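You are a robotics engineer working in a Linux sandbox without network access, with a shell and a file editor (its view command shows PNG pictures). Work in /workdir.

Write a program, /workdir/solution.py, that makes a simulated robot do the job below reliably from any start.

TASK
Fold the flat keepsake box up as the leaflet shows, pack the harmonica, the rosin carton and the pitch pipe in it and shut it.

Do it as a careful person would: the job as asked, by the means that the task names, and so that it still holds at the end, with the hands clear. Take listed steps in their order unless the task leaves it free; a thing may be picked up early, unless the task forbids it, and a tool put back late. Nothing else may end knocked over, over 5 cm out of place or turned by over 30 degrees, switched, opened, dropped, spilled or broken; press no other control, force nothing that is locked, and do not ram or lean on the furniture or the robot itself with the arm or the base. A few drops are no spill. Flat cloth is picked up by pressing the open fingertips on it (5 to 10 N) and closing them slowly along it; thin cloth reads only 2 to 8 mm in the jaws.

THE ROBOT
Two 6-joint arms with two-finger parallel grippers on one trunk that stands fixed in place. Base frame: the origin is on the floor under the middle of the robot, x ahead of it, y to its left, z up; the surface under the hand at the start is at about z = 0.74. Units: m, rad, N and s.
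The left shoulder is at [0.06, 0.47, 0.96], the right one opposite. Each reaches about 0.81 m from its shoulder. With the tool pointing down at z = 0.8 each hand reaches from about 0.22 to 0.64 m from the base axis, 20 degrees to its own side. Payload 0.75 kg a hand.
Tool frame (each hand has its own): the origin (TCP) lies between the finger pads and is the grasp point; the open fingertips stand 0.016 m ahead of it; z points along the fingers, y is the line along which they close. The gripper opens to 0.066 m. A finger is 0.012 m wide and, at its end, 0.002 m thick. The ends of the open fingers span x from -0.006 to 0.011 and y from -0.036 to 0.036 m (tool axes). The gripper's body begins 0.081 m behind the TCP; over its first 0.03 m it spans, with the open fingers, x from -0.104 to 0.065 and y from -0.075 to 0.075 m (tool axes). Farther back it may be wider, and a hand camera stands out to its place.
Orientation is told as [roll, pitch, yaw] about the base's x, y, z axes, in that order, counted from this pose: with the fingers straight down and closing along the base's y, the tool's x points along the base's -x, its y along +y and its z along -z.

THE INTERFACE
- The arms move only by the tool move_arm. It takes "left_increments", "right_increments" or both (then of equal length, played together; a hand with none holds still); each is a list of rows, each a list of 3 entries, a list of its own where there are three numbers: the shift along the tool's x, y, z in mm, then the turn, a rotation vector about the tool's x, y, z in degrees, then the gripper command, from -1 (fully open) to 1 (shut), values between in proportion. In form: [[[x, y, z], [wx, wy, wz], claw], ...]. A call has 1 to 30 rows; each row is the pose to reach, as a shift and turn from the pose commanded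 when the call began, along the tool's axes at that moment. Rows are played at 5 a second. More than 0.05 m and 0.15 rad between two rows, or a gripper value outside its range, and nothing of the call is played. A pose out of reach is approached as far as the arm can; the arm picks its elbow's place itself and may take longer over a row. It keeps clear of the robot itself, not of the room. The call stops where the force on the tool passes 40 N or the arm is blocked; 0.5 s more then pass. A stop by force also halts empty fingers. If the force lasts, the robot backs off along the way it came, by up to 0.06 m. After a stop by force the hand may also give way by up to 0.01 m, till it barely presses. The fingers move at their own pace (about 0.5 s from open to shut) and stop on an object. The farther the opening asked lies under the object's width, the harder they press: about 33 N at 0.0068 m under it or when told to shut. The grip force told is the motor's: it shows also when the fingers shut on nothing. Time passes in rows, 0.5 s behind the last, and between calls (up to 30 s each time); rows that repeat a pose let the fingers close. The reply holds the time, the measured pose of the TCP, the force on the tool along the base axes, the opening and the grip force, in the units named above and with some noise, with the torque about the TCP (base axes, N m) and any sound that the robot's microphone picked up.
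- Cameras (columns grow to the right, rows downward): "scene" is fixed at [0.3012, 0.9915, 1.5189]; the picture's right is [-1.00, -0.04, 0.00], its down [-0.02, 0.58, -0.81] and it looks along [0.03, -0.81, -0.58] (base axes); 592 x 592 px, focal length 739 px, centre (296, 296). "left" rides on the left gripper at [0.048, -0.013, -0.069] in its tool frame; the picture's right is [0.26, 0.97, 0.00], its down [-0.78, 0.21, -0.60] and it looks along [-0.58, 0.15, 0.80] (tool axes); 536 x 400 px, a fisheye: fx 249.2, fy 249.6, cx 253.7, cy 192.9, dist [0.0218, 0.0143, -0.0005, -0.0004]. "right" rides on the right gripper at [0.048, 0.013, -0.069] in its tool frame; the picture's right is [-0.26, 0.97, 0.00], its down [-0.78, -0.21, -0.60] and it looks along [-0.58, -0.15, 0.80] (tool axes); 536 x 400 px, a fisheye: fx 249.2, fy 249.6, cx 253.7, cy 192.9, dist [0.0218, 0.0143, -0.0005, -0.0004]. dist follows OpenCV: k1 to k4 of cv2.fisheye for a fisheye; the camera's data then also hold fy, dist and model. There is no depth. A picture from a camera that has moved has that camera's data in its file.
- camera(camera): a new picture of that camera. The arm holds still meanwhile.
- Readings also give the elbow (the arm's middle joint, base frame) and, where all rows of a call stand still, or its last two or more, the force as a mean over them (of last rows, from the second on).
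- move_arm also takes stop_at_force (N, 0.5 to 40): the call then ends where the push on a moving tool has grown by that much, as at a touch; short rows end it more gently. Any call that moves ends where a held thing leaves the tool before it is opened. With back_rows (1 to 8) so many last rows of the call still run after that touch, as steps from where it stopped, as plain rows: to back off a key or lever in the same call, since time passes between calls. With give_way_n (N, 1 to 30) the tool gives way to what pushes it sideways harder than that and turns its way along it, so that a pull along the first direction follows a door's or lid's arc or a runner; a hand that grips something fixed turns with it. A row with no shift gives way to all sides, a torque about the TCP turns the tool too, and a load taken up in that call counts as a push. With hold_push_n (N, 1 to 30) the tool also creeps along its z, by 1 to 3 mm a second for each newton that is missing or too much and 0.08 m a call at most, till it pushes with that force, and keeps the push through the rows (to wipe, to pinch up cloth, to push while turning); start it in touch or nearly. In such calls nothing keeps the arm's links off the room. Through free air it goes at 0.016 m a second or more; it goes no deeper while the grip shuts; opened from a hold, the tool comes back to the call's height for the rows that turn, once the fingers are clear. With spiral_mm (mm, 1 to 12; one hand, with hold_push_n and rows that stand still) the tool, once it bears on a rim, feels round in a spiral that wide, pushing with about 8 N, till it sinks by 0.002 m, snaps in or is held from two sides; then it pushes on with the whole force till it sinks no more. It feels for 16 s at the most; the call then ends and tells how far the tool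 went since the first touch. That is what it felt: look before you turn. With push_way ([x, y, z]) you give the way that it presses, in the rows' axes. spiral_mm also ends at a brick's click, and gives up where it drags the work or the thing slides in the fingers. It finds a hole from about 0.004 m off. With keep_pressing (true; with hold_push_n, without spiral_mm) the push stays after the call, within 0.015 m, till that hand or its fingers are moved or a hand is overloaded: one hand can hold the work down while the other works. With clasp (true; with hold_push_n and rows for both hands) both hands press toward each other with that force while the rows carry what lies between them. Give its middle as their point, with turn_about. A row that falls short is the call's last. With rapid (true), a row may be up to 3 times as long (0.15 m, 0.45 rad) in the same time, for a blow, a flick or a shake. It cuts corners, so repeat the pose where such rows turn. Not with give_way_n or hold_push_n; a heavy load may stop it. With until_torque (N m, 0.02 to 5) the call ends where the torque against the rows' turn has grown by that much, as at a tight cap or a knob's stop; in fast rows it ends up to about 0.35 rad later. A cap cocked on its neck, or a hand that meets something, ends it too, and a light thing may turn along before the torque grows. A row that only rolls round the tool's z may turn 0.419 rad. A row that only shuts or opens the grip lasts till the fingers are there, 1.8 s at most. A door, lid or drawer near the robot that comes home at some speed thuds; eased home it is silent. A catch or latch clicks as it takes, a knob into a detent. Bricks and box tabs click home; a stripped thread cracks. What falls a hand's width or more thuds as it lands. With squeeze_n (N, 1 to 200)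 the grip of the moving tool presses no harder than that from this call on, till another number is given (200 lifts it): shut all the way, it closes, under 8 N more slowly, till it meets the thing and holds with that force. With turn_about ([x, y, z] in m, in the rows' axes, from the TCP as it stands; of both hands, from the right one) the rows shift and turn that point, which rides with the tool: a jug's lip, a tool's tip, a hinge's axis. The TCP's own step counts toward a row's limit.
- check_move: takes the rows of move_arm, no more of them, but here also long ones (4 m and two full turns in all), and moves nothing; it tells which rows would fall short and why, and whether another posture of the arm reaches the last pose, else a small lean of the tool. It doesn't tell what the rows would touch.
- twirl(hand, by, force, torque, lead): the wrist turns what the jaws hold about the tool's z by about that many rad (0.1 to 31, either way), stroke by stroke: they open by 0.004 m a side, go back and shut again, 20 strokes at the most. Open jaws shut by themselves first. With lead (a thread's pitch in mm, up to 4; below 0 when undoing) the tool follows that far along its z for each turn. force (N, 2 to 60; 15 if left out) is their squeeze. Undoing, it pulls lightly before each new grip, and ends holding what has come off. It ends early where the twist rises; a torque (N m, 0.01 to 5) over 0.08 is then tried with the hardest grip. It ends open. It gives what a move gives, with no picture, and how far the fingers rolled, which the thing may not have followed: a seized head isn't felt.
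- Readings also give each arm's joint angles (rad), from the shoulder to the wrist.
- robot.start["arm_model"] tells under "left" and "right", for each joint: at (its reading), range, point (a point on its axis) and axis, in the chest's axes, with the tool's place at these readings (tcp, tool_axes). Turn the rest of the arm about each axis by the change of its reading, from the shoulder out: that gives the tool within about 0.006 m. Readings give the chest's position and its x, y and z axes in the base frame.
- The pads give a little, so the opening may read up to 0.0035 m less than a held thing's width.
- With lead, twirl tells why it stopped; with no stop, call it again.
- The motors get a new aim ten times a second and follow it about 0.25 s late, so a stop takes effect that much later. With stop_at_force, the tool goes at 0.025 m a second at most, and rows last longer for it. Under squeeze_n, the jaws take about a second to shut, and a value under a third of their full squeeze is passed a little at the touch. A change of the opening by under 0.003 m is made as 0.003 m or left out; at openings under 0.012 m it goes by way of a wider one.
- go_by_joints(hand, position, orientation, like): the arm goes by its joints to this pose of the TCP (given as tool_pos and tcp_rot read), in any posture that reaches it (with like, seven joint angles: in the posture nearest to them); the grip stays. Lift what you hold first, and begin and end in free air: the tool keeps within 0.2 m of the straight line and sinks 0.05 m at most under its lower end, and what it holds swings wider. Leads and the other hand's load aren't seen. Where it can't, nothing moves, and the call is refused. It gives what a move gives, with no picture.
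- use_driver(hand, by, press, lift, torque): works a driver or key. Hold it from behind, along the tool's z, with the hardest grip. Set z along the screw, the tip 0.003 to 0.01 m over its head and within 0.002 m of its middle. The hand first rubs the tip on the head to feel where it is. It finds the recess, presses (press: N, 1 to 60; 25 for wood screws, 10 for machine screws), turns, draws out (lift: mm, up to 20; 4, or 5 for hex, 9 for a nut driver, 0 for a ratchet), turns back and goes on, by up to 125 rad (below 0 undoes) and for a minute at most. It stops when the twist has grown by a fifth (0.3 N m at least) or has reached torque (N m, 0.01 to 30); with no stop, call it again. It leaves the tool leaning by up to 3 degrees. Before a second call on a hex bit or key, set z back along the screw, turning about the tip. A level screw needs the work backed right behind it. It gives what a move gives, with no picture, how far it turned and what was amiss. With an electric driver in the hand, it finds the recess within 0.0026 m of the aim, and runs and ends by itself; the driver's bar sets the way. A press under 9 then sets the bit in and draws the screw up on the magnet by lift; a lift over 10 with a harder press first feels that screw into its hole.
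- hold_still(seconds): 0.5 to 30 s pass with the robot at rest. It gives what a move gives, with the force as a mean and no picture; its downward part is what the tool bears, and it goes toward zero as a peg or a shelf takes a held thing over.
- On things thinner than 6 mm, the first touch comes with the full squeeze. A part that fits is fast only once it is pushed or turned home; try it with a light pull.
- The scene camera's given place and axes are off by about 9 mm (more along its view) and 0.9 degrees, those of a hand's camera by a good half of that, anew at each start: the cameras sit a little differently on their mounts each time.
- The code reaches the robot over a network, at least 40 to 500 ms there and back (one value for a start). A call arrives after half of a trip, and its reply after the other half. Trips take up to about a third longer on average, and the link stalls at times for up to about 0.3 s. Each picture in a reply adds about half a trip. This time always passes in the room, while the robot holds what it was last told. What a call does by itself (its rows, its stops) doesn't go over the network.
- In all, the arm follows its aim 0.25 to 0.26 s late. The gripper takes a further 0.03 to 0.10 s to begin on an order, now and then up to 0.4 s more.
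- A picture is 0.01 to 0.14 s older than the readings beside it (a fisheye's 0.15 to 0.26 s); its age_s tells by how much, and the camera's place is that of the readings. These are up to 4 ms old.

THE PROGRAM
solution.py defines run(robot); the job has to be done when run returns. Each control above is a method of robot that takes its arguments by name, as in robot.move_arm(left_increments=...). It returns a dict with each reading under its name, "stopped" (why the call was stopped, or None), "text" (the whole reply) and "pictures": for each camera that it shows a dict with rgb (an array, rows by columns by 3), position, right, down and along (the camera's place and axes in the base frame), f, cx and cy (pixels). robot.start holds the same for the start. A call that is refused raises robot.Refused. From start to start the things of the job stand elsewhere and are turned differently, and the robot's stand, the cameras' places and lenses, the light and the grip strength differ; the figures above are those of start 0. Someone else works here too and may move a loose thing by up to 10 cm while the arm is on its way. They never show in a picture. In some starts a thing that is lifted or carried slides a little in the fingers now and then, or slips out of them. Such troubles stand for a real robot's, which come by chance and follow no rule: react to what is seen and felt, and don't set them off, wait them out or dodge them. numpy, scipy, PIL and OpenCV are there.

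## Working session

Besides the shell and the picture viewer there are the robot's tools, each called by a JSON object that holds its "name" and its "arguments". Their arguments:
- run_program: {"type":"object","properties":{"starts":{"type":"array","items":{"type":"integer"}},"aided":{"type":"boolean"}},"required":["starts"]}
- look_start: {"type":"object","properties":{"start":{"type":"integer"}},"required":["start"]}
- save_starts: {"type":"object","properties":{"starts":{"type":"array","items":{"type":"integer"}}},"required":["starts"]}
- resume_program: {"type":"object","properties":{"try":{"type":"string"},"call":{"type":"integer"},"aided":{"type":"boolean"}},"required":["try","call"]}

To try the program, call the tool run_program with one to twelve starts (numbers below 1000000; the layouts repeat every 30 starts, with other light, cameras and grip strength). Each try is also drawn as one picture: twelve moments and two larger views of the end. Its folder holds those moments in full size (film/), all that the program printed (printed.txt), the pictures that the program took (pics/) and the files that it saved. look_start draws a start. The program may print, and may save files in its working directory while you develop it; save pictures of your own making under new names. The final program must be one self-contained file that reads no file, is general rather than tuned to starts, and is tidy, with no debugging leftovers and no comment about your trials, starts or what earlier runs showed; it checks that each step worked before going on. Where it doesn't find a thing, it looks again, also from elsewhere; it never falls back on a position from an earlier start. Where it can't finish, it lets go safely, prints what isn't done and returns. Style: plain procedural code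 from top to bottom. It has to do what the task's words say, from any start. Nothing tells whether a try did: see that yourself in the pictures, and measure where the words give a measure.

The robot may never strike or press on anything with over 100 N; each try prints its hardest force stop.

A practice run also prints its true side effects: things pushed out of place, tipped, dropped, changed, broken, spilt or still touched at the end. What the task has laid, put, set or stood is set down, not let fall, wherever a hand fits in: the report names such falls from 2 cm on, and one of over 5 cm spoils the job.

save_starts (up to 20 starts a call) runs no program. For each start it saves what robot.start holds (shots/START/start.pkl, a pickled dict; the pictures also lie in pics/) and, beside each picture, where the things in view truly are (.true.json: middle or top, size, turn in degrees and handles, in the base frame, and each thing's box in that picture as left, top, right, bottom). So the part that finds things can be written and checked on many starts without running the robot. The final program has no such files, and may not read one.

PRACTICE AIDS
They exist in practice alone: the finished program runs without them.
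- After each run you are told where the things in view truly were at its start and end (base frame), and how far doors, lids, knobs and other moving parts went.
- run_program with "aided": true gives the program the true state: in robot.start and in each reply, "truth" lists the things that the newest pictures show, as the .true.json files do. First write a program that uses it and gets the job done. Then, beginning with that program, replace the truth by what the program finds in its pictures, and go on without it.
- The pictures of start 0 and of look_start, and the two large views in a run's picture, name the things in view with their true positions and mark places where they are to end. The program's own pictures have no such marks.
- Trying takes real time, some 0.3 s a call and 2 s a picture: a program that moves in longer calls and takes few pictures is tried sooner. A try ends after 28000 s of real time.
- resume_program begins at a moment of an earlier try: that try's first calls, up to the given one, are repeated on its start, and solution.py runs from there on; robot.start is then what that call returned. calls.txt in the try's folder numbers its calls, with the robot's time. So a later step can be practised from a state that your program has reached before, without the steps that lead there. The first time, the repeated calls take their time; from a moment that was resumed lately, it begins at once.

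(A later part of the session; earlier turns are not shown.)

```bash
cd /workdir; cat runs/071_start29/notes.txt | cut -c1-220
```

```text
[827 1485s 75s] stroke inner wall rest 0 behind 11 lean 47 w 46 reached 0/150   true 45.700 foot -8.8 [0, 2, 46] [ 0.382 -0.271  2.   ]
[836 1504s 107s] look 0.90 [ 0.381 -0.272  1.909] [ 1.686  1.476 -0.091] innerW=17~2.1/19
[847 1526s 143s] look 0.84 [ 0.317 -0.155  0.244] [-0.69   2.439  0.244] 
[861 1550s 188s]    roll [ 7. 31.] [0, 6, 33] [ 0.317 -0.159  0.   ] [-0.683 -0.769  0.825] w 0.0
[862 1551s 191s]    roll [20. 44.] [12, 12, 44] [ 0.317 -0.159  0.   ] [-0.105 -1.119  0.24 ] w 0.0
[863 1553s 195s]    roll [36. 44.] [28, 13, 46] [ 0.317 -0.159  0.   ] [-0.179 -0.431 -0.596] w 7.6
[864 1554s 198s]    roll [52. 44.] [48, 10, 40] [ 0.317 -0.159  0.   ] [ 0.193 -0.024  2.17 ] w 18.0
[865 1555s 201s]    roll [68. 44.] [65, 10, 40] [ 0.317 -0.159  0.   ] [ 0.308 -0.957  1.258] w 29.5
[866 1557s 205s]    roll [85. 44.] [80, 10, 39] [ 0.317 -0.159  0.   ] [ 0.488 -0.086  2.086] w 32.8
[867 1558s 208s]    roll [90. 56.] [90, 10, 42] [ 0.317 -0.159  0.   ] [ 0.271 -1.321  3.125] w 44.6
[868 1559s 212s]    roll [90. 74.] [91, 13, 55] [ 0.317 -0.159  0.   ] [-0.147 -1.889  2.5  ] w 51.1
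[869 1561s 217s]    roll [90. 92.] [91, 12, 78] [ 0.317 -0.159  0.   ] [ 0.405 -1.394 -0.284] w 58.0
[870 1563s 221s]    roll [ 90. 110.] [91, 11, 97] [ 0.317 -0.159  0.   ] [0.893 0.785 0.233] w 51.8
[871 1564s 225s]    roll [ 90. 128.] [91, 12, 104] [ 0.317 -0.159  0.   ] [ 0.737 -1.382  6.304] w 43.6
[872 1566s 230s]    roll [ 90. 146.] [90, 17, 111] [ 0.317 -0.159  0.   ] [ 0.283 -4.146  9.972] w 34.2
[873 1568s 234s]    roll [ 90. 164.] [89, 24, 114] [ 0.317 -0.159  0.   ] [ 0.175 -7.033 11.482] w 29.2
[874 1570s 239s]    roll [ 90 180] [90, 35, 117] [ 0.317 -0.159  0.   ] [-0.428 -8.134 11.02 ] w 22.3
[875 1571s 244s] rolled w 10.8 [90, 51, 123] [ 0.317 -0.159  0.   ] [-9.8 90.2 25.5]
[882 1587s 290s]    pinch w 8.3 [90, 60, 120] [ 0.316 -0.16   0.   ] [-11.3  90.5  24.6] [  6.7 -20.7  -2. ]
[886 1592s 307s]    pinch w 8.6 [90, 59, 120] [ 0.314 -0.161  0.   ] [-13.8  89.4  11.7] [  5.1 -15.6  -2.4]
[891 1599s 332s]    seat 22 [ 2.2 -6.7 25.7] [67.5 92.4 66.5] [ 2.4 -2.1 12.9] [-18.7  95.3   4.9] w 9.0 [90, 61, 119] [ 0.313 -0.159  2.   ]
[892 1601s 336s]    seat 20.250 [ 3.6 -5.6 35.5] [69.4 90.3 65.9] [ 2.5 -2.4 12.5] [-18.6  95.4   4.8] w 9.0 [90, 61, 119] [ 0.313 -0.159  2.   ]
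[894 1603s 345s]    open [ 4.4 -2.8 32.8] [70.8 89.  65.4] [90, 60, 119] [ 0.313 -0.159  2.   ]
[896 1608s 358s]    felt w 23.8 [89, 49, 112] [ 0.311 -0.153  1.   ]
[898 1611s 367s]    pinch w 8.3 [90, 59, 120] [ 0.311 -0.158  1.   ] [-22.   96.1   5.3] [  5.2 -15.    0.7]
[903 1618s 389s]    seat 22 [ 8.8  0.5 24.9] [63.7 99.  66.9] [ 2.6  3.  14.8] [-22.3  93.4   4.8] w 8.6 [90, 61, 119] [ 0.311 -0.158  1.   ]
[904 1619s 394s]    seat 19.647 [16.5 10.6 31.8] [66.3 97.6 66.7] [ 3.2  0.3 15.3] [-22.2  93.4   4.7] w 8.6 [90, 61, 119] [ 0.311 -0.158  1.   ]
[906 1622s 405s]    open [16.1  7.8 32.3] [67.2 96.6 66.1] [90, 60, 119] [ 0.311 -0.159  1.   ]
[908 1626s 419s]    felt w 23.8 [89, 50, 112] [ 0.308 -0.152  2.   ]
[910 1629s 429s]    pinch w 8.3 [90, 59, 120] [ 0.308 -0.158  1.   ] [-27.4  93.2   5.1] [ 2.4 -5.5  0.5]
[915 1636s 453s]    seat 22 [ 2.3  1.4 19.3] [61.9 90.  62.3] [  5.5 -14.3  14.7] [-33.2  90.7   4.5] w 8.6 [90, 61, 119] [ 0.301 -0.161  1.   ]
[916 1637s 456s]    seat 25.780 [ 1.4  2.1 27.6] [64.1 88.6 61.6] [  6.4 -13.4  13.5] [-33.2  90.8   4.4] w 8.6 [90, 61, 119] [ 0.301 -0.161  1.   ]
[917 1638s 460s]    seat 25.538 [ 7.9  8.6 32.3] [64.6 88.3 61.5] [  7.6 -13.2  14.8] [-33.2  90.9   4.4] w 8.6 [90, 61, 119] [ 0.301 -0.161  1.   ]
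[919 1641s 470s]    open [ 5.4  5.6 29.9] [67.1 85.2 60.4] [90, 60, 119] [ 0.301 -0.162  1.   ]
[921 1645s 481s]    felt w 20.9 [90, 50, 115] [ 0.298 -0.157  0.   ]
[923 1648s 489s]    pinch w 8.3 [90, 59, 120] [ 0.295 -0.163  0.   ] [-38.1  88.6   5.1] [-2.2  8.3 -0.4]
[928 1654s 508s]    seat 22 [ 8.5  6.6 14.6] [63.4 93.6 59.4] [-0.1  8.8 18. ] [-38.2  93.4   4.4] w 8.6 [90, 61, 119] [ 0.295 -0.163  0.   ]
[929 1656s 511s]    seat 29.000 [-0.3  0.6 21.4] [65.  90.6 59. ] [ 1.9  1.3 18.5] [-38.2  93.4   4.3] w 8.6 [90, 61, 119] [ 0.294 -0.163  0.   ]
[930 1657s 515s]    seat 31.730 [-0.6  1.7 29.1] [66.3 88.7 58.7] [ 3.2  0.5 18.8] [-38.1  93.4   4.3] w 8.6 [90, 61, 119] [ 0.294 -0.163  0.   ]
[932 1660s 524s]    open [ 1.8  0.5 27.5] [68.8 85.9 57.7] [90, 59, 119] [ 0.294 -0.164  0.   ]
[934 1664s 536s]    felt w 23.8 [89, 50, 112] [ 0.293 -0.161  0.   ]
[936 1667s 543s]    pinch w 8.3 [90, 59, 120] [ 0.291 -0.167 -1.   ] [-41.5  89.7   6.1] [-0.7  4.4  0.4]
[941 1673s 561s]    seat 22 [-1.4  0.2 11.8] [62.  90.1 58.6] [  7.5 -14.8  13.4] [-42.2  93.4   4.4] w 8.6 [90, 61, 119] [ 0.29  -0.167 -1.   ]
[942 1674s 565s]    seat 29.000 [-2.9 -1.2 19.7] [62.8 88.  58.1] [  7.3 -15.1  13.9] [-42.2  93.4   4.2] w 8.6 [90, 61, 118] [ 0.29  -0.167 -1.   ]
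[943 1675s 568s]    seat 33.620 [ 0.8  1.8 26.4] [64.2 86.2 57.5] [  7.9 -15.1  14.5] [-42.2  93.5   4.2] w 8.6 [90, 61, 118] [ 0.29  -0.167 -1.   ]
[944 1677s 572s]    seat 35.090 [-1.3  0.1 30.9] [65.5 85.1 57.3] [  6.6 -14.3  14.6] [-42.2  93.5   4.1] w 8.6 [90, 61, 118] [ 0.29  -0.167 -1.   ]
[946 1680s 580s]    open [ 1.9  3.1 29.3] [67.8 82.6 56. ] [90, 61, 118] [ 0.29  -0.168 -1.   ]
[948 1684s 590s]    felt w 24.5 [89, 50, 110] [ 0.289 -0.16  -1.   ]
[950 1686s 597s]    pinch w 8.3 [90, 59, 120] [ 0.287 -0.168 -2.   ] [-43.7  92.5   5.4] [-3.1  9.9 -1. ]
[955 1693s 615s]    seat 22 [-7.1 -6.5 14. ] [62.5 99.4 58.6] [ 1.2  1.4 16.9] [-44.9  93.2   4.1] w 8.6 [90, 60, 119] [ 0.286 -0.168 -2.   ]
[956 1694s 618s]    seat 28.440 [ 1.4  2.4 23.8] [65.4 97.7 57.9] [ 1.9  4.1 17. ] [-44.9  93.2   4.1] w 8.6 [90, 60, 119] [ 0.286 -0.168 -2.   ]
[957 1695s 622s]    seat 31.804 [ 9.1  8.2 26.5] [67.2 94.2 55.5] [ 0.8  2.2 15.3] [-44.9  93.2   4. ] w 8.6 [90, 61, 119] [ 0.286 -0.168 -2.   ]
[958 1696s 625s]    seat 34.044 [ 3.6  2.8 29.8] [67.7 93.6 55.3] [ 2.   2.8 16.6] [-44.8  93.2   4. ] w 8.6 [90, 61, 119] [ 0.286 -0.168 -2.   ]
[960 1699s 633s]    open [ 4.5  1.9 27.7] [69.8 91.  54.1] [90, 58, 119] [ 0.286 -0.169 -2.   ]
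[962 1703s 643s]    felt w 24.5 [89, 50, 110] [ 0.285 -0.163 -2.   ]
[964 1706s 649s]    pinch w 8.3 [90, 59, 120] [ 0.282 -0.172 -2.   ] [-48.   89.8   4.9] [  3.8 -12.   -1.2]
[969 1713s 663s]    seat 22 [1.6 1.  7.9] [61.1 82.5 54.6] [  6.2 -15.9  15.4] [-48.   93.8   4.2] w 8.6 [90, 61, 119] [ 0.282 -0.171 -2.   ]
[970 1714s 666s]    seat 29.000 [-4.1 -2.1 14. ] [61.9 81.7 54.3] [  6.2 -14.5  13.9] [-48.   93.8   4. ] w 8.6 [90, 61, 118] [ 0.282 -0.171 -2.   ]
[971 1715s 670s]    seat 36.000 [ 2.7  2.5 22.6] [63.5 79.5 53.9] [  6.4 -15.3  15.4] [-48.   93.8   3.8] w 8.6 [90, 61, 118] [ 0.282 -0.171 -3.   ]
[972 1716s 673s]    seat 38.520 [-2.5 -0.7 29.4] [64.9 77.4 53.4] [  7.5 -15.   14.9] [-48.   93.8   3.7] w 8.6 [90, 61, 118] [ 0.282 -0.171 -3.   ]
[974 1719s 681s]    open [-0.9 -0.1 27.6] [65.9 76.  52.6] [90, 60, 118] [ 0.282 -0.172 -3.   ]
[976 1723s 691s]    felt w 20.9 [90, 50, 115] [ 0.279 -0.166 -3.   ]
[987 1743s 722s] look 0.84 [ 0.281 -0.158 -3.996] [0.64  8.096 0.004] frontW=44~3.1/41 top=89~1.9/30 innerW=90~2.0/63
[994 1761s 741s] look 0.81 [ 0.281 -0.161 -4.342] [ 0.773  4.515 -0.342] frontW=44~2.6/41 top=38~2.0/30 innerW=52~3.3/63
[1005 1782s 767s] look 0.88 [ 0.317 -0.153 -0.271] [-0.165  4.662 -0.271] top=38~2.0/30 innerW=52~2.0/63
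[1018 1805s 806s]    roll [ 49. 103.] [48, 32, 68] [ 0.319 -0.156  0.   ] [-1.063  0.28   1.076] w 42.8
[1019 1806s 810s]    roll [ 62. 116.] [68, 33, 71] [ 0.319 -0.157  0.   ] [-1.509 -3.036  3.373] w 43.6
[1020 1807s 813s]    roll [ 69. 116.] [73, 33, 73] [ 0.319 -0.157  0.   ] [-1.067 -2.193  3.162] w 43.6
[1021 1809s 817s]    roll [ 75. 116.] [78, 33, 75] [ 0.319 -0.157  0.   ] [-1.035 -1.358  2.761] w 43.9
[1022 1810s 820s]    roll [ 82. 116.] [82, 34, 75] [ 0.319 -0.157  0.   ] [-0.401 -1.372  2.448] w 47.2
[1023 1812s 823s]    roll [ 88. 116.] [84, 37, 82] [ 0.319 -0.157  0.   ] [ 0.663  1.565 -0.821] w 47.9
[1024 1813s 825s]    roll [ 90. 128.] [87, 38, 100] [ 0.319 -0.157  0.   ] [ 0.204  5.212 -4.963] w 42.1
[1025 1814s 828s]    roll [ 90. 146.] [89, 48, 108] [ 0.319 -0.157  0.   ] [-0.74   4.541 -5.732] w 32.0
[1026 1816s 831s]    roll [ 90. 164.] [90, 52, 118] [ 0.319 -0.157  0.   ] [-1.54   3.428 -5.254] w 21.2
[1027 1817s 835s]    roll [ 90 180] [91, 57, 122] [ 0.319 -0.157  0.   ] [-1.362  0.831 -4.091] w 13.3
[1028 1819s 839s] rolled w 8.6 [90, 59, 121] [ 0.319 -0.155  0.   ] [-12.2  94.4  15.4]
[1035 1834s 883s]    pinch w 8.3 [90, 60, 120] [ 0.32  -0.157 -1.   ] [-10.6  92.2  16.7] [ 1.   0.  -0.5]
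[1040 1842s 904s]    seat 22 [17.9 -0.3 25.6] [73.8 84.4 62.6] [-3.6 11.5 12.5] [-14.4  99.6   4.8] w 9.0 [90, 61, 118] [ 0.328 -0.149  5.   ]
[1041 1843s 907s]    seat 19.932 [12.6 -6.1 34.2] [74.7 82.5 62.4] [-1.5  9.7 13. ] [-14.3  99.7   4.8] w 9.0 [90, 61, 118] [ 0.328 -0.149  5.   ]
[1043 1845s 914s]    open [ 4.4 -4.4  5.6] [54.4 80.4 30.3] [90, 55, 116] [ 0.329 -0.148  6.   ]
[1045 1851s 933s]    felt w 20.9 [90, 50, 115] [ 0.332 -0.142  7.   ]
[1047 1854s 939s]    pinch w 8.3 [90, 59, 120] [ 0.335 -0.147  9.   ] [-12.8 100.    6.6] [  4.1 -10.4   0. ]
[1052 1860s 952s]    seat 22 [ -4.6 -16.8   7.6] [63.6 93.8 52.2] [-1.7 13.6 18. ] [  4.  102.7   4.9] w 8.6 [90, 61, 119] [ 0.361 -0.134 14.   ]
[1053 1862s 956s]    seat 29.000 [ 1.5 -9.5  6.9] [63.  90.2 43.3] [-1.  12.  18.6] [  3.9 102.7   4.7] w 8.6 [90, 61, 119] [ 0.361 -0.134 14.   ]
[1053 1862s 956s]    seat 29.000 [ 1.5 -9.5  6.9] [63.  90.2 43.3] [-1.  12.  18.6] [  3.9 102.7   4.7] w 8.6 [90, 61, 119] [ 0.361 -0.134 14.   ]
[1054 1863s 959s]    open [ 1.1 -6.1  5.4] [60.5 91.1 41.3] [90, 61, 119] [ 0.362 -0.133 15.   ]
[1056 1867s 966s]    felt w 9.0 [90, 60, 119] [ 0.368 -0.131 16.   ]
[1058 1869s 971s]    pinch w 8.3 [90, 60, 119] [ 0.372 -0.129 18.   ] [  9.7 104.8   7. ] [-3.1  5.5  0.5]
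[1063 1876s 991s]    seat 22 [ -8.5 -11.2   3.6] [50.5 90.9 47.8] [ 3.9 -4.7 14.4] [13.7 96.6  5. ] w 8.6 [90, 61, 119] [ 0.378 -0.125 19.   ]
[1064 1877s 993s]    seat 29.000 [ 1.1 -1.3  4.3] [49.6 87.6 39.9] [ 3.1 -3.7 14.3] [13.6 96.7  4.9] w 8.6 [90, 61, 118] [ 0.377 -0.125 19.   ]
[1064 1877s 993s]    seat 29.000 [ 1.1 -1.3  4.3] [49.6 87.6 39.9] [ 3.1 -3.7 14.3] [13.6 96.7  4.9] w 8.6 [90, 61, 118] [ 0.377 -0.125 19.   ]
[1065 1879s 996s]    open [ 1.8 -0.6  4.8] [48.5 88.3 39.4] [90, 61, 119] [ 0.377 -0.125 19.   ]
   ODD 1066 ['right hand out of reach, approached as far as the arm can: row 2 (row 2: the arm would meet the other arm; short by 0.004 m and 0.0 rad)'] [[4.6, -14.5, -0.8], [16.7, 13.1, -9.2]]
   ODD 1067 ['right hand out of reach, approached as far as the arm can: row 4 (row 4: the arm would meet the other arm; short by 0.011 m and 0.0 rad)'] [[4.2, -13.2, -1.7], [9.0, 8.6, -7.9]]
[1069 1884s 1011s]    felt w 9.4 [90, 61, 119] [ 0.379 -0.124 19.   ]
[1071 1887s 1017s]    pinch w 8.6 [90, 61, 119] [ 0.38  -0.123 19.   ] [15.9 97.7  5.6] [  6.1 -14.2  -2.5]
[1076 1894s 1032s]    seat 22 [-6.8 -7.5  3. ] [59.6 89.7 47.4] [ 5.6 -9.5 13.3] [16.7 96.4  5. ] w 8.6 [90, 61, 119] [ 0.382 -0.119 20.   ]
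[1077 1895s 1034s]    seat 29.000 [2.6 3.2 2.7] [59.3 83.2 37.5] [ 5.4 -9.  14. ] [16.6 96.4  5. ] w 8.6 [90, 61, 119] [ 0.382 -0.119 20.   ]
[1077 1895s 1034s]    seat 29.000 [2.6 3.2 2.7] [59.3 83.2 37.5] [ 5.4 -9.  14. ] [16.6 96.4  5. ] w 8.6 [90, 61, 119] [ 0.382 -0.119 20.   ]
[1078 1896s 1038s]    open [2.6 3.3 2.9] [59.4 82.8 36.6] [90, 61, 119] [ 0.382 -0.119 20.   ]
[1080 1900s 1048s]    felt w 9.4 [90, 61, 119] [ 0.382 -0.119 20.   ]
[1082 1903s 1055s]    pinch w 8.6 [90, 61, 119] [ 0.383 -0.119 20.   ] [17.2 97.3  6.6] [ 3.6 -7.8 -3.6]
[1087 1910s 1072s]    seat 22 [3.  2.  3.4] [61.2 85.8 47.1] [  5.8 -10.   15.6] [15.9 94.8  5. ] w 8.6 [90, 61, 119] [ 0.382 -0.117 21.   ]
[1088 1911s 1074s]    seat 29.000 [1.7 1.6 4.2] [61.6 79.7 37.3] [ 4.6 -9.4 16.2] [15.9 94.8  5. ] w 8.6 [90, 61, 119] [ 0.382 -0.117 21.   ]
[1088 1911s 1074s]    seat 29.000 [1.7 1.6 4.2] [61.6 79.7 37.3] [ 4.6 -9.4 16.2] [15.9 94.8  5. ] w 8.6 [90, 61, 119] [ 0.382 -0.117 21.   ]
[1089 1912s 1077s]    open [0.5 0.8 4.3] [61.6 79.5 36.9] [90, 61, 119] [ 0.382 -0.118 20.   ]
[1091 1916s 1087s]    felt w 9.4 [90, 61, 119] [ 0.382 -0.118 20.   ]
[1093 1919s 1092s]    pinch w 8.6 [90, 61, 119] [ 0.383 -0.117 20.   ] [17.3 94.4  5.9] [ 3.4 -6.9 -1.2]
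[1098 1926s 1106s]    seat 22 [ -9.2 -12.7   3.7] [58.4 95.2 43.4] [ 1.1 -2.5 15.5] [18.7 95.4  5. ] w 8.6 [90, 61, 118] [ 0.387 -0.114 22.   ]
[1098 1926s 1106s]    seat 22 [ -9.2 -12.7   3.7] [58.4 95.2 43.4] [ 1.1 -2.5 15.5] [18.7 95.4  5. ] w 8.6 [90, 61, 118] [ 0.387 -0.114 22.   ]
[1099 1927s 1108s]    open [ -8.1 -12.6   3.7] [57.  95.7 42.8] [90, 61, 118] [ 0.389 -0.113 23.   ]
[1101 1931s 1115s]    felt w 9.4 [90, 61, 119] [ 0.392 -0.112 23.   ]
[1103 1934s 1121s]    pinch w 8.6 [90, 61, 118] [ 0.393 -0.112 23.   ] [23.  96.5  6.4] [ 2.1 -4.6 -0.3]
[1108 1941s 1139s]    seat 22 [-2.5 -2.3  3.5] [61.  80.4 51.1] [-0.9  4.6 17.6] [20.6 93.4  4.8] w 8.6 [90, 61, 118] [ 0.392 -0.111 24.   ]
[1109 1942s 1142s]    seat 29.000 [-6.9 -5.9  3.1] [62.  72.8 40.7] [-0.7  3.4 17.1] [20.6 93.4  4.8] w 8.6 [90, 61, 118] [ 0.392 -0.111 24.   ]
[1109 1942s 1142s]    seat 29.000 [-6.9 -5.9  3.1] [62.  72.8 40.7] [-0.7  3.4 17.1] [20.6 93.4  4.8] w 8.6 [90, 61, 118] [ 0.392 -0.111 24.   ]
[1110 1943s 1145s]    open [-6.2 -5.6  2.8] [62.  72.7 40.5] [90, 61, 118] [ 0.393 -0.111 24.   ]
[1112 1947s 1156s]    felt w 9.4 [90, 61, 118] [ 0.393 -0.111 24.   ]
[1123 1967s 1187s] look 0.74 [ 0.384 -0.081 22.444] [-0.044  4.553 -0.556] frontW=44~2.4/51 top=89~1.9/32 innerW=90~2.0/69
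[1130 1981s 1200s] look 0.80 [ 0.382 -0.082 22.934] [-1.748  4.295 -0.066] frontW=48~3.2/51 top=88~1.9/32 innerW=90~2.0/69
[1137 1995s 1216s] look 0.91 [ 0.383 -0.082 22.983] [-0.817  3.715 -0.017] frontW=51~2.5/51 top=38~2.0/32 innerW=62~2.6/69
[1148 2018s 1251s] look 0.88 [ 0.318 -0.156 -0.423] [-0.45   3.612 -0.423] top=38~2.0/32 innerW=62~2.0/69
[1161 2041s 1286s]    roll [ 57. 114.] [54, 36, 77] [ 0.319 -0.16   0.   ] [-2.09   1.981 -0.65 ] w 42.5
[1162 2042s 1289s]    roll [ 70. 127.] [70, 37, 82] [ 0.319 -0.16   0.   ] [-1.75  -0.462  3.465] w 40.0
[1163 2044s 1292s]    roll [ 74. 127.] [74, 37, 82] [ 0.318 -0.16   0.   ] [-1.549 -1.085  3.866] w 40.3
[1164 2045s 1296s]    roll [ 79. 127.] [79, 26, 92] [ 0.318 -0.16   0.   ] [-1.13  -1.073  4.771] w 39.6
[1165 2047s 1300s]    roll [ 84. 127.] [77, 30, 90] [ 0.319 -0.16  -1.   ] [0.328 0.247 4.879] w 43.2
[1166 2048s 1303s]    roll [ 88. 127.] [80, 29, 90] [ 0.319 -0.16  -1.   ] [0.585 0.664 6.628] w 43.6
[1167 2050s 1308s]    roll [ 90. 139.] [83, 17, 103] [ 0.319 -0.16  -1.   ] [ 0.76  -2.2   11.288] w 41.4
[1168 2051s 1311s]    roll [ 90. 157.] [85, 16, 105] [ 0.319 -0.16  -1.   ] [ 0.418 -6.433 17.387] w 40.0
[1169 2053s 1314s]    roll [ 90. 175.] [87, 12, 110] [ 0.319 -0.16  -1.   ] [  0.033 -12.253  21.534] w 40.0
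[1170 2054s 1317s]    roll [ 90 180] [87, 10, 111] [ 0.319 -0.16  -1.   ] [ -0.115 -13.924  21.872] w 38.9
[1171 2060s 1331s] rolled w 29.9 [90, 12, 115] [ 0.318 -0.16  -1.   ] [-9.9 81.2 41.3]
[1184 2085s 1370s] look 0.80 [ 0.322 -0.164 -0.805] [0.728 5.865 0.195] frontW=53~1.9/52 top=90~2.0/28 innerW=90~2.0/74
[1191 2104s 1393s] look 0.87 [ 0.322 -0.166 -1.079] [ 1.132  4.411 -0.079] frontW=53~2.5/52 top=38~2.0/28 innerW=63~2.7/74 nearS=83~0.6/87
[1202 2126s 1422s] look 0.87 [ 0.316 -0.155 -0.485] [ 0.442  4.56  -0.485] top=38~2.0/28 innerW=63~2.0/74 nearS=83~2.0/87
[1215 2149s 1456s]    roll [ 58. 114.] [55, 31, 82] [ 0.316 -0.16   0.   ] [-1.16   2.09  -0.664] w 43.9
[1216 2150s 1458s]    roll [ 71. 127.] [68, 33, 88] [ 0.316 -0.16   0.   ] [-0.834  0.564  3.358] w 41.0
[1217 2152s 1462s]    roll [ 76. 127.] [72, 23, 98] [ 0.316 -0.16   0.   ] [ 0.094 -0.677  4.006] w 39.6
[1218 2154s 1467s]    roll [ 80. 127.] [72, 25, 96] [ 0.316 -0.16   0.   ] [ 1.265 -1.032  3.548] w 43.6
[1219 2156s 1471s]    roll [ 84. 127.] [74, 23, 98] [ 0.316 -0.16   0.   ] [1.254 0.184 5.771] w 43.2
[1220 2157s 1474s]    roll [ 89. 127.] [77, 23, 98] [ 0.316 -0.16   0.   ] [1.31  0.833 6.697] w 43.2
[1221 2158s 1476s]    roll [ 90. 139.] [80, 12, 110] [ 0.316 -0.16   0.   ] [ 1.271 -1.526 11.163] w 41.0
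[1222 2160s 1479s]    roll [ 90. 157.] [82, 11, 112] [ 0.316 -0.16   0.   ] [ 0.886 -6.481 16.889] w 40.3
[1223 2161s 1482s]    roll [ 90. 175.] [84, 8, 116] [ 0.316 -0.16   0.   ] [  0.654 -12.125  20.479] w 40.3
[1224 2162s 1485s]    roll [ 90 180] [85, 8, 116] [ 0.316 -0.16   0.   ] [  0.497 -13.678  20.723] w 40.0
[1225 2167s 1494s] rolled w 27.4 [90, 9, 122] [ 0.316 -0.16   0.   ] [-9.6 81.3 40.2]
[1238 2191s 1532s] look 0.82 [ 0.318 -0.159 -0.859] [2.044 7.29  0.141] frontW=55~2.7/52 top=90~2.0/27 innerW=90~2.0/74
[1245 2209s 1555s] look 0.81 [ 0.316 -0.161 -0.978] [-0.26   4.955  0.022] frontW=54~2.3/52 top=38~2.0/27 innerW=62~2.7/74
[1258 2234s 1595s]    roll [ 61. 113.] [62, 30, 82] [ 0.318 -0.165 -1.   ] [-2.303  1.1   -1.487] w 43.9
[1259 2235s 1598s]    roll [ 74. 127.] [71, 31, 91] [ 0.318 -0.165 -1.   ] [-0.997 -0.721  2.265] w 41.8
[1260 2237s 1603s]    roll [ 78. 127.] [74, 18, 104] [ 0.318 -0.165 -1.   ] [-0.82   0.054  2.94 ] w 39.2
[1261 2239s 1607s]    roll [ 81. 127.] [74, 18, 104] [ 0.318 -0.165 -1.   ] [ 0.343 -0.484  2.373] w 43.9
[1262 2240s 1610s]    roll [ 85. 127.] [75, 19, 104] [ 0.318 -0.165 -1.   ] [0.28  0.893 4.101] w 43.6
[1263 2242s 1614s]    roll [ 89. 127.] [78, 22, 103] [ 0.318 -0.165 -1.   ] [0.407 1.047 3.202] w 43.2
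[1264 2243s 1618s]    roll [ 90. 139.] [81, 13, 113] [ 0.318 -0.165 -1.   ] [ 0.17  -1.167  6.974] w 40.3
[1265 2245s 1622s]    roll [ 90. 157.] [86, 12, 120] [ 0.318 -0.165 -1.   ] [-0.035 -5.892  8.976] w 36.0
[1266 2247s 1626s]    roll [ 90. 175.] [91, 51, 124] [ 0.318 -0.165 -1.   ] [-0.441  1.066 -5.631] w 16.6
[1267 2248s 1629s]    roll [ 90 180] [91, 56, 123] [ 0.318 -0.165 -1.   ] [-0.427  0.778 -5.557] w 13.7
[1268 2249s 1633s] rolled w 8.6 [90, 58, 121] [ 0.317 -0.163 -1.   ] [-11.8  93.9  13.9]
[1275 2265s 1680s]    pinch w 8.6 [90, 60, 120] [ 0.317 -0.163 -1.   ] [-12.   94.   13.8] [0.8 0.  1.3]
[1280 2272s 1705s]    seat 22 [20.1  3.5 28.2] [71.6 88.8 65.3] [-1.7 10.7 15.6] [-17.6  97.    4.5] w 9.0 [90, 61, 119] [ 0.317 -0.159  1.   ]
[1281 2274s 1709s]    seat 19.088 [ 8.4 -4.9 36.9] [72.6 85.9 64.7] [-1.4  8.4 16.5] [-17.6  96.9   4.5] w 9.0 [90, 61, 119] [ 0.317 -0.159  1.   ]
   ODD 1283 ['stopped in row 3 (right hand): the force on the tool passed its limit at 40 N (the readings are from after the stop) (hand on the other arm); the commanded pose is now th'] [[-3.7, 10.2, 3.9], [4.3, 2.3, 1.
[1283 2277s 1718s]    open [4.3 2.3 1.9] [74.1 84.3 63.5] [90, 60, 119] [ 0.317 -0.159  1.   ]
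[1285 2281s 1728s]    felt w 21.2 [90, 48, 116] [ 0.315 -0.15   1.   ]
[1287 2284s 1734s]    pinch w 8.3 [90, 59, 120] [ 0.312 -0.159  0.   ] [-21.4  96.8   5.1] [  5.8 -16.9  -4.8]
[1292 2291s 1749s]    seat 22 [ 2.   1.4 15. ] [66.1 96.6 64.8] [  5.6 -10.5   9.2] [-23.3  93.3   4.5] w 8.6 [90, 61, 119] [ 0.31  -0.159  0.   ]
[1293 2292s 1752s]    seat 29.000 [ 0.8  1.2 22.4] [67.1 95.3 64. ] [ 5.  -9.8  9.5] [-23.2  93.1   4.3] w 8.6 [90, 61, 119] [ 0.31  -0.159  0.   ]
[1294 2293s 1755s]    seat 32.780 [-4.1 -2.9 27.6] [68.9 93.6 63.5] [ 10.8 -22.2  10.7] [-23.1  93.    4.2] w 8.6 [90, 61, 119] [ 0.31  -0.159  0.   ]
[1295 2294s 1759s]    seat 32.356 [ 9.8  9.5 31.8] [69.8 93.1 63.4] [ 10.5 -21.5   9.8] [-23.1  93.1   4.2] w 8.6 [90, 61, 119] [ 0.31  -0.159  0.   ]
[1297 2297s 1766s]    open [ 8.1  7.2 29.6] [73.6 89.6 61.6] [90, 58, 119] [ 0.31  -0.161  0.   ]
[1299 2302s 1775s]    felt w 20.9 [90, 48, 116] [ 0.307 -0.157  0.   ]
[1301 2305s 1782s]    pinch w 8.3 [90, 59, 120] [ 0.303 -0.165 -1.   ] [-28.8  87.8   5. ] [  6.1 -19.6  -2.6]
[1306 2311s 1799s]    seat 22 [ 4.   3.3 13.2] [62.  90.3 62.1] [  8.9 -19.5  10.1] [-30.3  93.9   3.9] w 8.6 [90, 61, 119] [ 0.301 -0.164 -1.   ]
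[1307 2313s 1801s]    seat 29.000 [-1.   0.5 20.9] [63.4 88.3 61.6] [  8.  -18.   10.5] [-30.2  94.    3.9] w 8.6 [90, 61, 119] [ 0.301 -0.164 -1.   ]
[1308 2314s 1804s]    seat 32.500 [ 1.8  3.9 28. ] [64.4 87.3 61. ] [  9.7 -18.7  10.9] [-30.3  94.1   3.8] w 8.6 [90, 61, 119] [ 0.301 -0.164 -1.   ]
[1309 2315s 1807s]    seat 33.694 [ 7.3  7.3 30.6] [65.1 86.2 61. ] [  9.4 -17.7  10.8] [-30.3  94.1   3.8] w 8.6 [90, 61, 119] [ 0.301 -0.164 -1.   ]
[1311 2318s 1813s]    open [ 4.3  5.5 28.4] [68.2 82.9 58.9] [90, 58, 119] [ 0.301 -0.165 -1.   ]
[1313 2322s 1820s]    felt w 24.5 [89, 49, 112] [ 0.298 -0.16  -1.   ]
[1315 2325s 1826s]    pinch w 8.3 [90, 59, 120] [ 0.294 -0.17  -3.   ] [-35.1  88.9   4.1] [  7.8 -21.3  -0.3]
[1320 2331s 1844s]    seat 22 [-6.8 -5.3 11.3] [60.4 95.4 58.3] [0.5 4.2 8.7] [-37.7  93.7   3.7] w 8.6 [90, 60, 119] [ 0.291 -0.169 -3.   ]
[1321 2333s 1848s]    seat 29.000 [-1.   1.4 18.7] [60.6 95.2 58.3] [0.2 1.9 8.6] [-37.7  93.7   3.6] w 8.6 [90, 61, 119] [ 0.291 -0.169 -3.   ]
[1322 2334s 1851s]    seat 36.000 [-1.7  2.2 21.4] [61.7 94.9 58. ] [0.8 2.1 9.3] [-37.7  93.7   3.5] w 8.6 [90, 61, 118] [ 0.291 -0.169 -3.   ]
[1323 2335s 1854s]    seat 37.612 [ 6.2  9.8 29.5] [62.6 94.3 58.1] [1.2 2.1 9.1] [-37.7  93.7   3.5] w 8.6 [90, 61, 118] [ 0.291 -0.169 -3.   ]
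[1325 2338s 1862s]    open [ 3.6  7.7 29.9] [62.6 93.1 57. ] [90, 71, 100] [ 0.292 -0.17  -3.   ]
[1327 2342s 1872s]    felt w 20.9 [89, 56, 109] [ 0.29  -0.168 -3.   ]
[1329 2345s 1878s]    pinch w 8.6 [90, 60, 119] [ 0.288 -0.176 -3.   ] [-45.2  86.9   6.3] [-0.4  0.8 -2.8]
[1334 2351s 1897s]    seat 22 [1.3 1.8 8.4] [60.6 90.3 58.5] [ 1.4 -2.8 10.8] [-46.5  94.8   3.8] w 8.6 [90, 61, 119] [ 0.286 -0.175 -3.   ]
[1335 2353s 1901s]    seat 29.000 [ 1.2  3.8 14.8] [61.  89.1 58.2] [ 1.2 -1.5 10.1] [-46.4  94.7   3.6] w 9.0 [90, 62, 118] [ 0.286 -0.175 -3.   ]
[1336 2354s 1904s]    seat 35.650 [-0.4  2.3 23.5] [61.1 88.9 58. ] [ 1.1 -1.2  9.7] [-46.4  94.7   3.4] w 9.0 [90, 63, 117] [ 0.286 -0.175 -3.   ]
[1337 2355s 1907s]    seat 37.540 [ 4.5  5.8 30.3] [61.3 88.8 57.6] [ 0.4 -1.8 10.4] [-46.4  94.7   3.4] w 8.6 [90, 65, 115] [ 0.286 -0.175 -3.   ]
   ODD 1339 ['heard: click, click'] [[-0.6, 1.2, -2.6], [2.6, 5.0, 26.9]]
[1339 2358s 1912s]    open [ 2.6  5.  26.9] [61.3 87.7 55.9] [90, 81, 99] [ 0.287 -0.175 -3.   ]
[1341 2362s 1919s]    felt w 9.4 [90, 80, 100] [ 0.287 -0.179 -3.   ]
[1352 2383s 1947s] look 0.84 [ 0.285 -0.179 -2.355] [-0.873 -0.123  0.645] frontW=86~0.9/90 top=90~2.0/78 innerW=90~2.0/100 nearS=85~2.0/89
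Traceback (most recent call last):
  File "solution.py", line 1691, in stages
    try: f()
         ~^^
  File "solution.py", line 1372, in close_front
    raise RuntimeError('the tabs of the inner wall do not stay in their slots')
RuntimeError: the tabs of the inner wall do not stay in their slots
```

```bash
cd /workdir; ls runs/071_start29/pics | wc -l; ls runs/071_start29/pics | head -20 | tr '\n' ' '; head -c 600 runs/071_start29/calls.txt; echo; tail -3 runs/064_start1/notes.txt 2>/dev/null | cut -c1-200; for r in 003_start0 004_start0 006_start16; do echo $r; wc -l runs/$r/calls.txt; ls runs/$r/pics | wc -l; done; cat dev/dry2.py | head -80
```

```text
54
1052_right.json 1052_right.png 1055_right.json 1055_right.png 1058_right.json 1058_right.png 1062_right.json 1062_right.png 1073_right.json 1073_right.png 1190_right.json 1190_right.png 1193_right.json 1193_right.png 1197_right.json 1197_right.png 1200_right.json 1200_right.png 1204_right.json 1204_right.png 1 3.7 s move_arm
2 7.1 s move_arm
3 8.4 s move_arm
4 9.5 s move_arm
5 9.7 s camera
6 11.4 s move_arm
7 12.5 s move_arm
8 12.8 s camera
9 14.4 s move_arm
10 15.6 s move_arm
11 15.8 s camera
12 19.4 s move_arm
13 20.5 s move_arm
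14 20.7 s camera
15 24.3 s move_arm
16 25.4 s move_arm
17 25.6 s camera
18 29.2 s move_arm
19 30.4 s move_arm
20 30.6 s camera
21 33.8 s move_arm
22 34.9 s move_arm
23 35.1 s camera
24 38.7 s move_arm
25 39.9 s move_arm
26 40.1 s camera
27 44.5 s move_arm
28 45.6 s move_arm
29 45.8 s camera
30 49.6 s move_arm
31 50.7 s move_arm
32 50.9 s camera
33 54.5 s move_arm
34 55.7
003_start0
10 runs/003_start0/calls.txt
16
004_start0
24 runs/004_start0/calls.txt
28
006_start16
248 runs/006_start16/calls.txt
118
"""Kinematic dry run of all steps with scripted sight: reach and clearance from the leaflet."""
import sys,pickle,json,os,traceback
import numpy as np, cv2
from scipy.spatial.transform import Rotation as Rot
code=compile(open('/workdir/solution.py').read(),'/workdir/solution.py','exec'); os.makedirs('/tmp/dry',exist_ok=True); os.chdir('/tmp/dry')
def one(n,seed,first,last,noise):
    rng=np.random.default_rng(seed); st=pickle.load(open(f'/workdir/shots/{n}/start.pkl','rb'))
    tr={t['name']:t for c in ('scene','left','right') for t in json.load(open(f'/workdir/shots/{n}/pics/000_{c}.true.json'))['things']}
    G={}; exec(code,G); M={}; exec(code,M); lf=tr.get('box leaflet',dict(centre=[2,2],yaw=90,size=[0.42,0.193,0.265])); near={}
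    RL=M['rot'](M['UP'],lf['yaw']); cl=np.r_[lf['centre'][:2],0.74]; sz=np.array(lf['size']); ax=int(np.argmin(sz[:2]))
    body=np.array([(x,y,z) for x,s,z in ((0.028,0.075,-0.1),(-0.028,0.075,-0.1),(-0.104,0.024,-0.1),(0.065,0.03,-0.07),(0,0.036,0.016),(0.03,0.066,-0.04),(-0.025,0.066,-0.05),(0,0.03,-0.25)) for y in (s,-s)])
    class Robot:
        class Refused(Exception): pass
        start=st
        def __init__(s):
            M['set_up'](s); s.r=dict(st); s.cmd={h:M['ARM'][h]['command'] for h in M['HANDS']}; s.q={h:M['ARM'][h]['q'] for h in M['HANDS']}; s.n=0; s.pts={}
        def move_arm(s,**k):
            s.r=dict(s.r); s.n+=1; s.r['clock']+=0.5+0.2*max(len(v) for kk,v in k.items() if 'incr' in kk)
            for h in M['HANDS']:
                rows=k.get(h+'_increments')
                if not rows: continue
                p0,R0=s.cmd[h]; prev=s.cmd[h]; assert len(rows)<=30
                for d,w,g in rows:
                    cur=(p0+R0@np.array(d)/1000,R0@M['matrix'](np.radians(w)))
                    assert np.linalg.norm(cur[0]-prev[0])<0.05 and np.linalg.norm(M['rotvec'](cur[1]@prev[1].T))<0.15 and -1<=g<=1,('row too long',h,cur[0]-prev[0])
                    prev=cur; P=cur[0]+body@cur[1].T; L=(P-cl)@RL; L=abs(L); hz=P[:,2]-0.74
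                    gap=np.maximum.reduce([L[:,1-ax]-sz[1-ax]/2,L[:,ax]-sz[ax]/2*(1-hz/sz[2]),hz-sz[2]]).min(); tag=G['NOW'].get('tag','')+':'+'>'.join([f.name for f in traceback.extract_stack(limit=12) if 'solution' in f.filename and f.name not in ('g','play','stages','<lambda>','go','travel','stay','bear')][-3:]) if (d,w,g)==tuple(rows[0]) else tag
                    if gap<0.012: near[tag,h,'leaflet']=min(near.get((tag,h,'leaflet'),1),gap)
                    s.pts[h]=P
                    if len(s.pts)==2 and len([x for x in k if 'incr' in x])==1:
                        gap=np.linalg.norm(s.pts['left'][:,None]-s.pts['right'][None],axis=2).min()
                        if gap<0.05: near[tag,h,'hand']=min(near.get((tag,h,'hand'),1),gap)
                    if P[:,0].min()<0.17: near[tag,h,'trunk']=min(near.get((tag,h,'trunk'),1),P[:,0].min())
                    r=np.linalg.norm(cur[0]-0.2*cur[1][:,2]-M['ARM'][h]['shoulder'])
                    if r>0.6: near[tag,h,'reach']=max(near.get((tag,h,'reach'),0),r)
                    qc=M['inverse'](h,*cur,s.q[h])[0]; qc=qc-M['SAG']*M['forward'](h,qc)[2][2]; s.q[h]=np.clip(s.q[h],qc-M['FRICTION'],qc+M['FRICTION'])
                s.cmd[h]=cur; a=G['ARM'][h]; qq=s.q[h] if not a['strain'].any() else s.q[h]-a['strain']; p,R,_=M['forward'](h,qq)
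                s.r[h+'_tool_pos']=list(p); s.r[h+'_tcp_rot']=list(Rot.from_matrix(R@M['FINGERS_DOWN']).as_euler('xyz')); s.r[h+'_joint angles']=list(np.insert(qq,2,0)); s.r[h+"_grip_width"]=max((1-g)*0.033,0.002); s.r[h+'_ft_force']=[0,0,a.get('press',0)]
            return s.r
    b=tr['flat keepsake box']; BOX=G['BOX']; TH={k:[np.r_[tr[k]['centre'][:2],0.74],M['rot'](M['UP'],tr[k]['yaw'])[:,0]] for k in G['THINGS']}; cnt={}
    def cal(): BOX.update(pose=np.r_[b['centre'][:2],b['yaw']%360-180],folds=dict(M['FLAT'])); G['park']('right'); G['park']('left')
    def read_box(views,doubts,turn):
        f=dict(BOX['folds']); pose=BOX['pose'].copy()
        for k,d in doubts.items():
            if d==25 and k in G['CREASES']: f[k]=min(f[k]+20,G['CREASES'][k][4]+3)
            if k=='front wall' and d==30: cnt[k]=cnt.get(k,0)+1; f[k]=90 if cnt[k]>seed%2 else 52
        if doubts.get('lid')==15: cnt['lid']=cnt.get('lid',0)+1; f.update({'back wall':50,'lid':30} if cnt['lid']<=seed%2 else {})
        if doubts.get('lid')==10 and doubts.get('flap')==8: f['lid']=89
        if not doubts: a=rng.uniform(0,7); pose=pose+noise*np.r_[np.cos(a)*0.0115,np.sin(a)*0.0115,rng.choice([-3.5,3.5])]
        return dict(pose=pose,folds=f,share=1,error=np.zeros(3),doubts={})
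    G.update(take_view=lambda h: G['stay'](h),read_box=read_box,noted=lambda *a:0,note=lambda *a:0,ck=lambda *a:0,holds=lambda n:True,holds_card=lambda *a:True,say=lambda *a: print(*[l[:150] for l in a[0].split('\n') if 'File' in l and 'line' in l][1:]))
    def match(views,name,low,high,cell):
        if name in G['SEEN']: TH[name]=G['SEEN'][name]
        return (0.9,*TH[name])
    G['match_thing']=match; rw=G['roll_wall']; G['roll_wall']=lambda: rw() or True
    rk=G['draw_nearer']; G['draw_nearer']=lambda n: (print(' rake',n,G['NOW']['tag']),rk(n))
    S=G['STAGES']; S[0]=('calibrate',cal)
    if first>1: S[1]=('room',lambda: (G['SEEN'].update(TH)))
    if last=='shut':
        def jump(): BOX.update(pose=np.array(G['SPOTS']['shut']),folds=dict({k:90 for k in M['FLAT']},**{'back wall':18,'lid':2,'far wing':58,'near wing':58}))
        S[1:]=[('jump',jump),('stand',G['stand_lid']),('shut',G['shut'])]
    if last=='items':
        def jump(): BOX.update(pose=np.array(G['SPOTS']['shut']),folds=dict({k:90 for k in M['FLAT']},**{'back wall':37,'lid':8}))
        S[2:]=[('jump',jump),('pack',G['pack'])]
    exec(os.environ.get('PRE',''),G); r=Robot(); G['set_up'](r); G['stages'](); print(n,seed,r.n,'moves %.0f s'%r.r['clock'],{' '.join(map(str,k)):round(float(v),3) for k,v in near.items()},flush=True)
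for a in sys.argv[2:]:
    one(int(a)%30,int(a),2 if sys.argv[1]=='box' else 0,sys.argv[1],float(os.environ.get('NOISE',1)))
```

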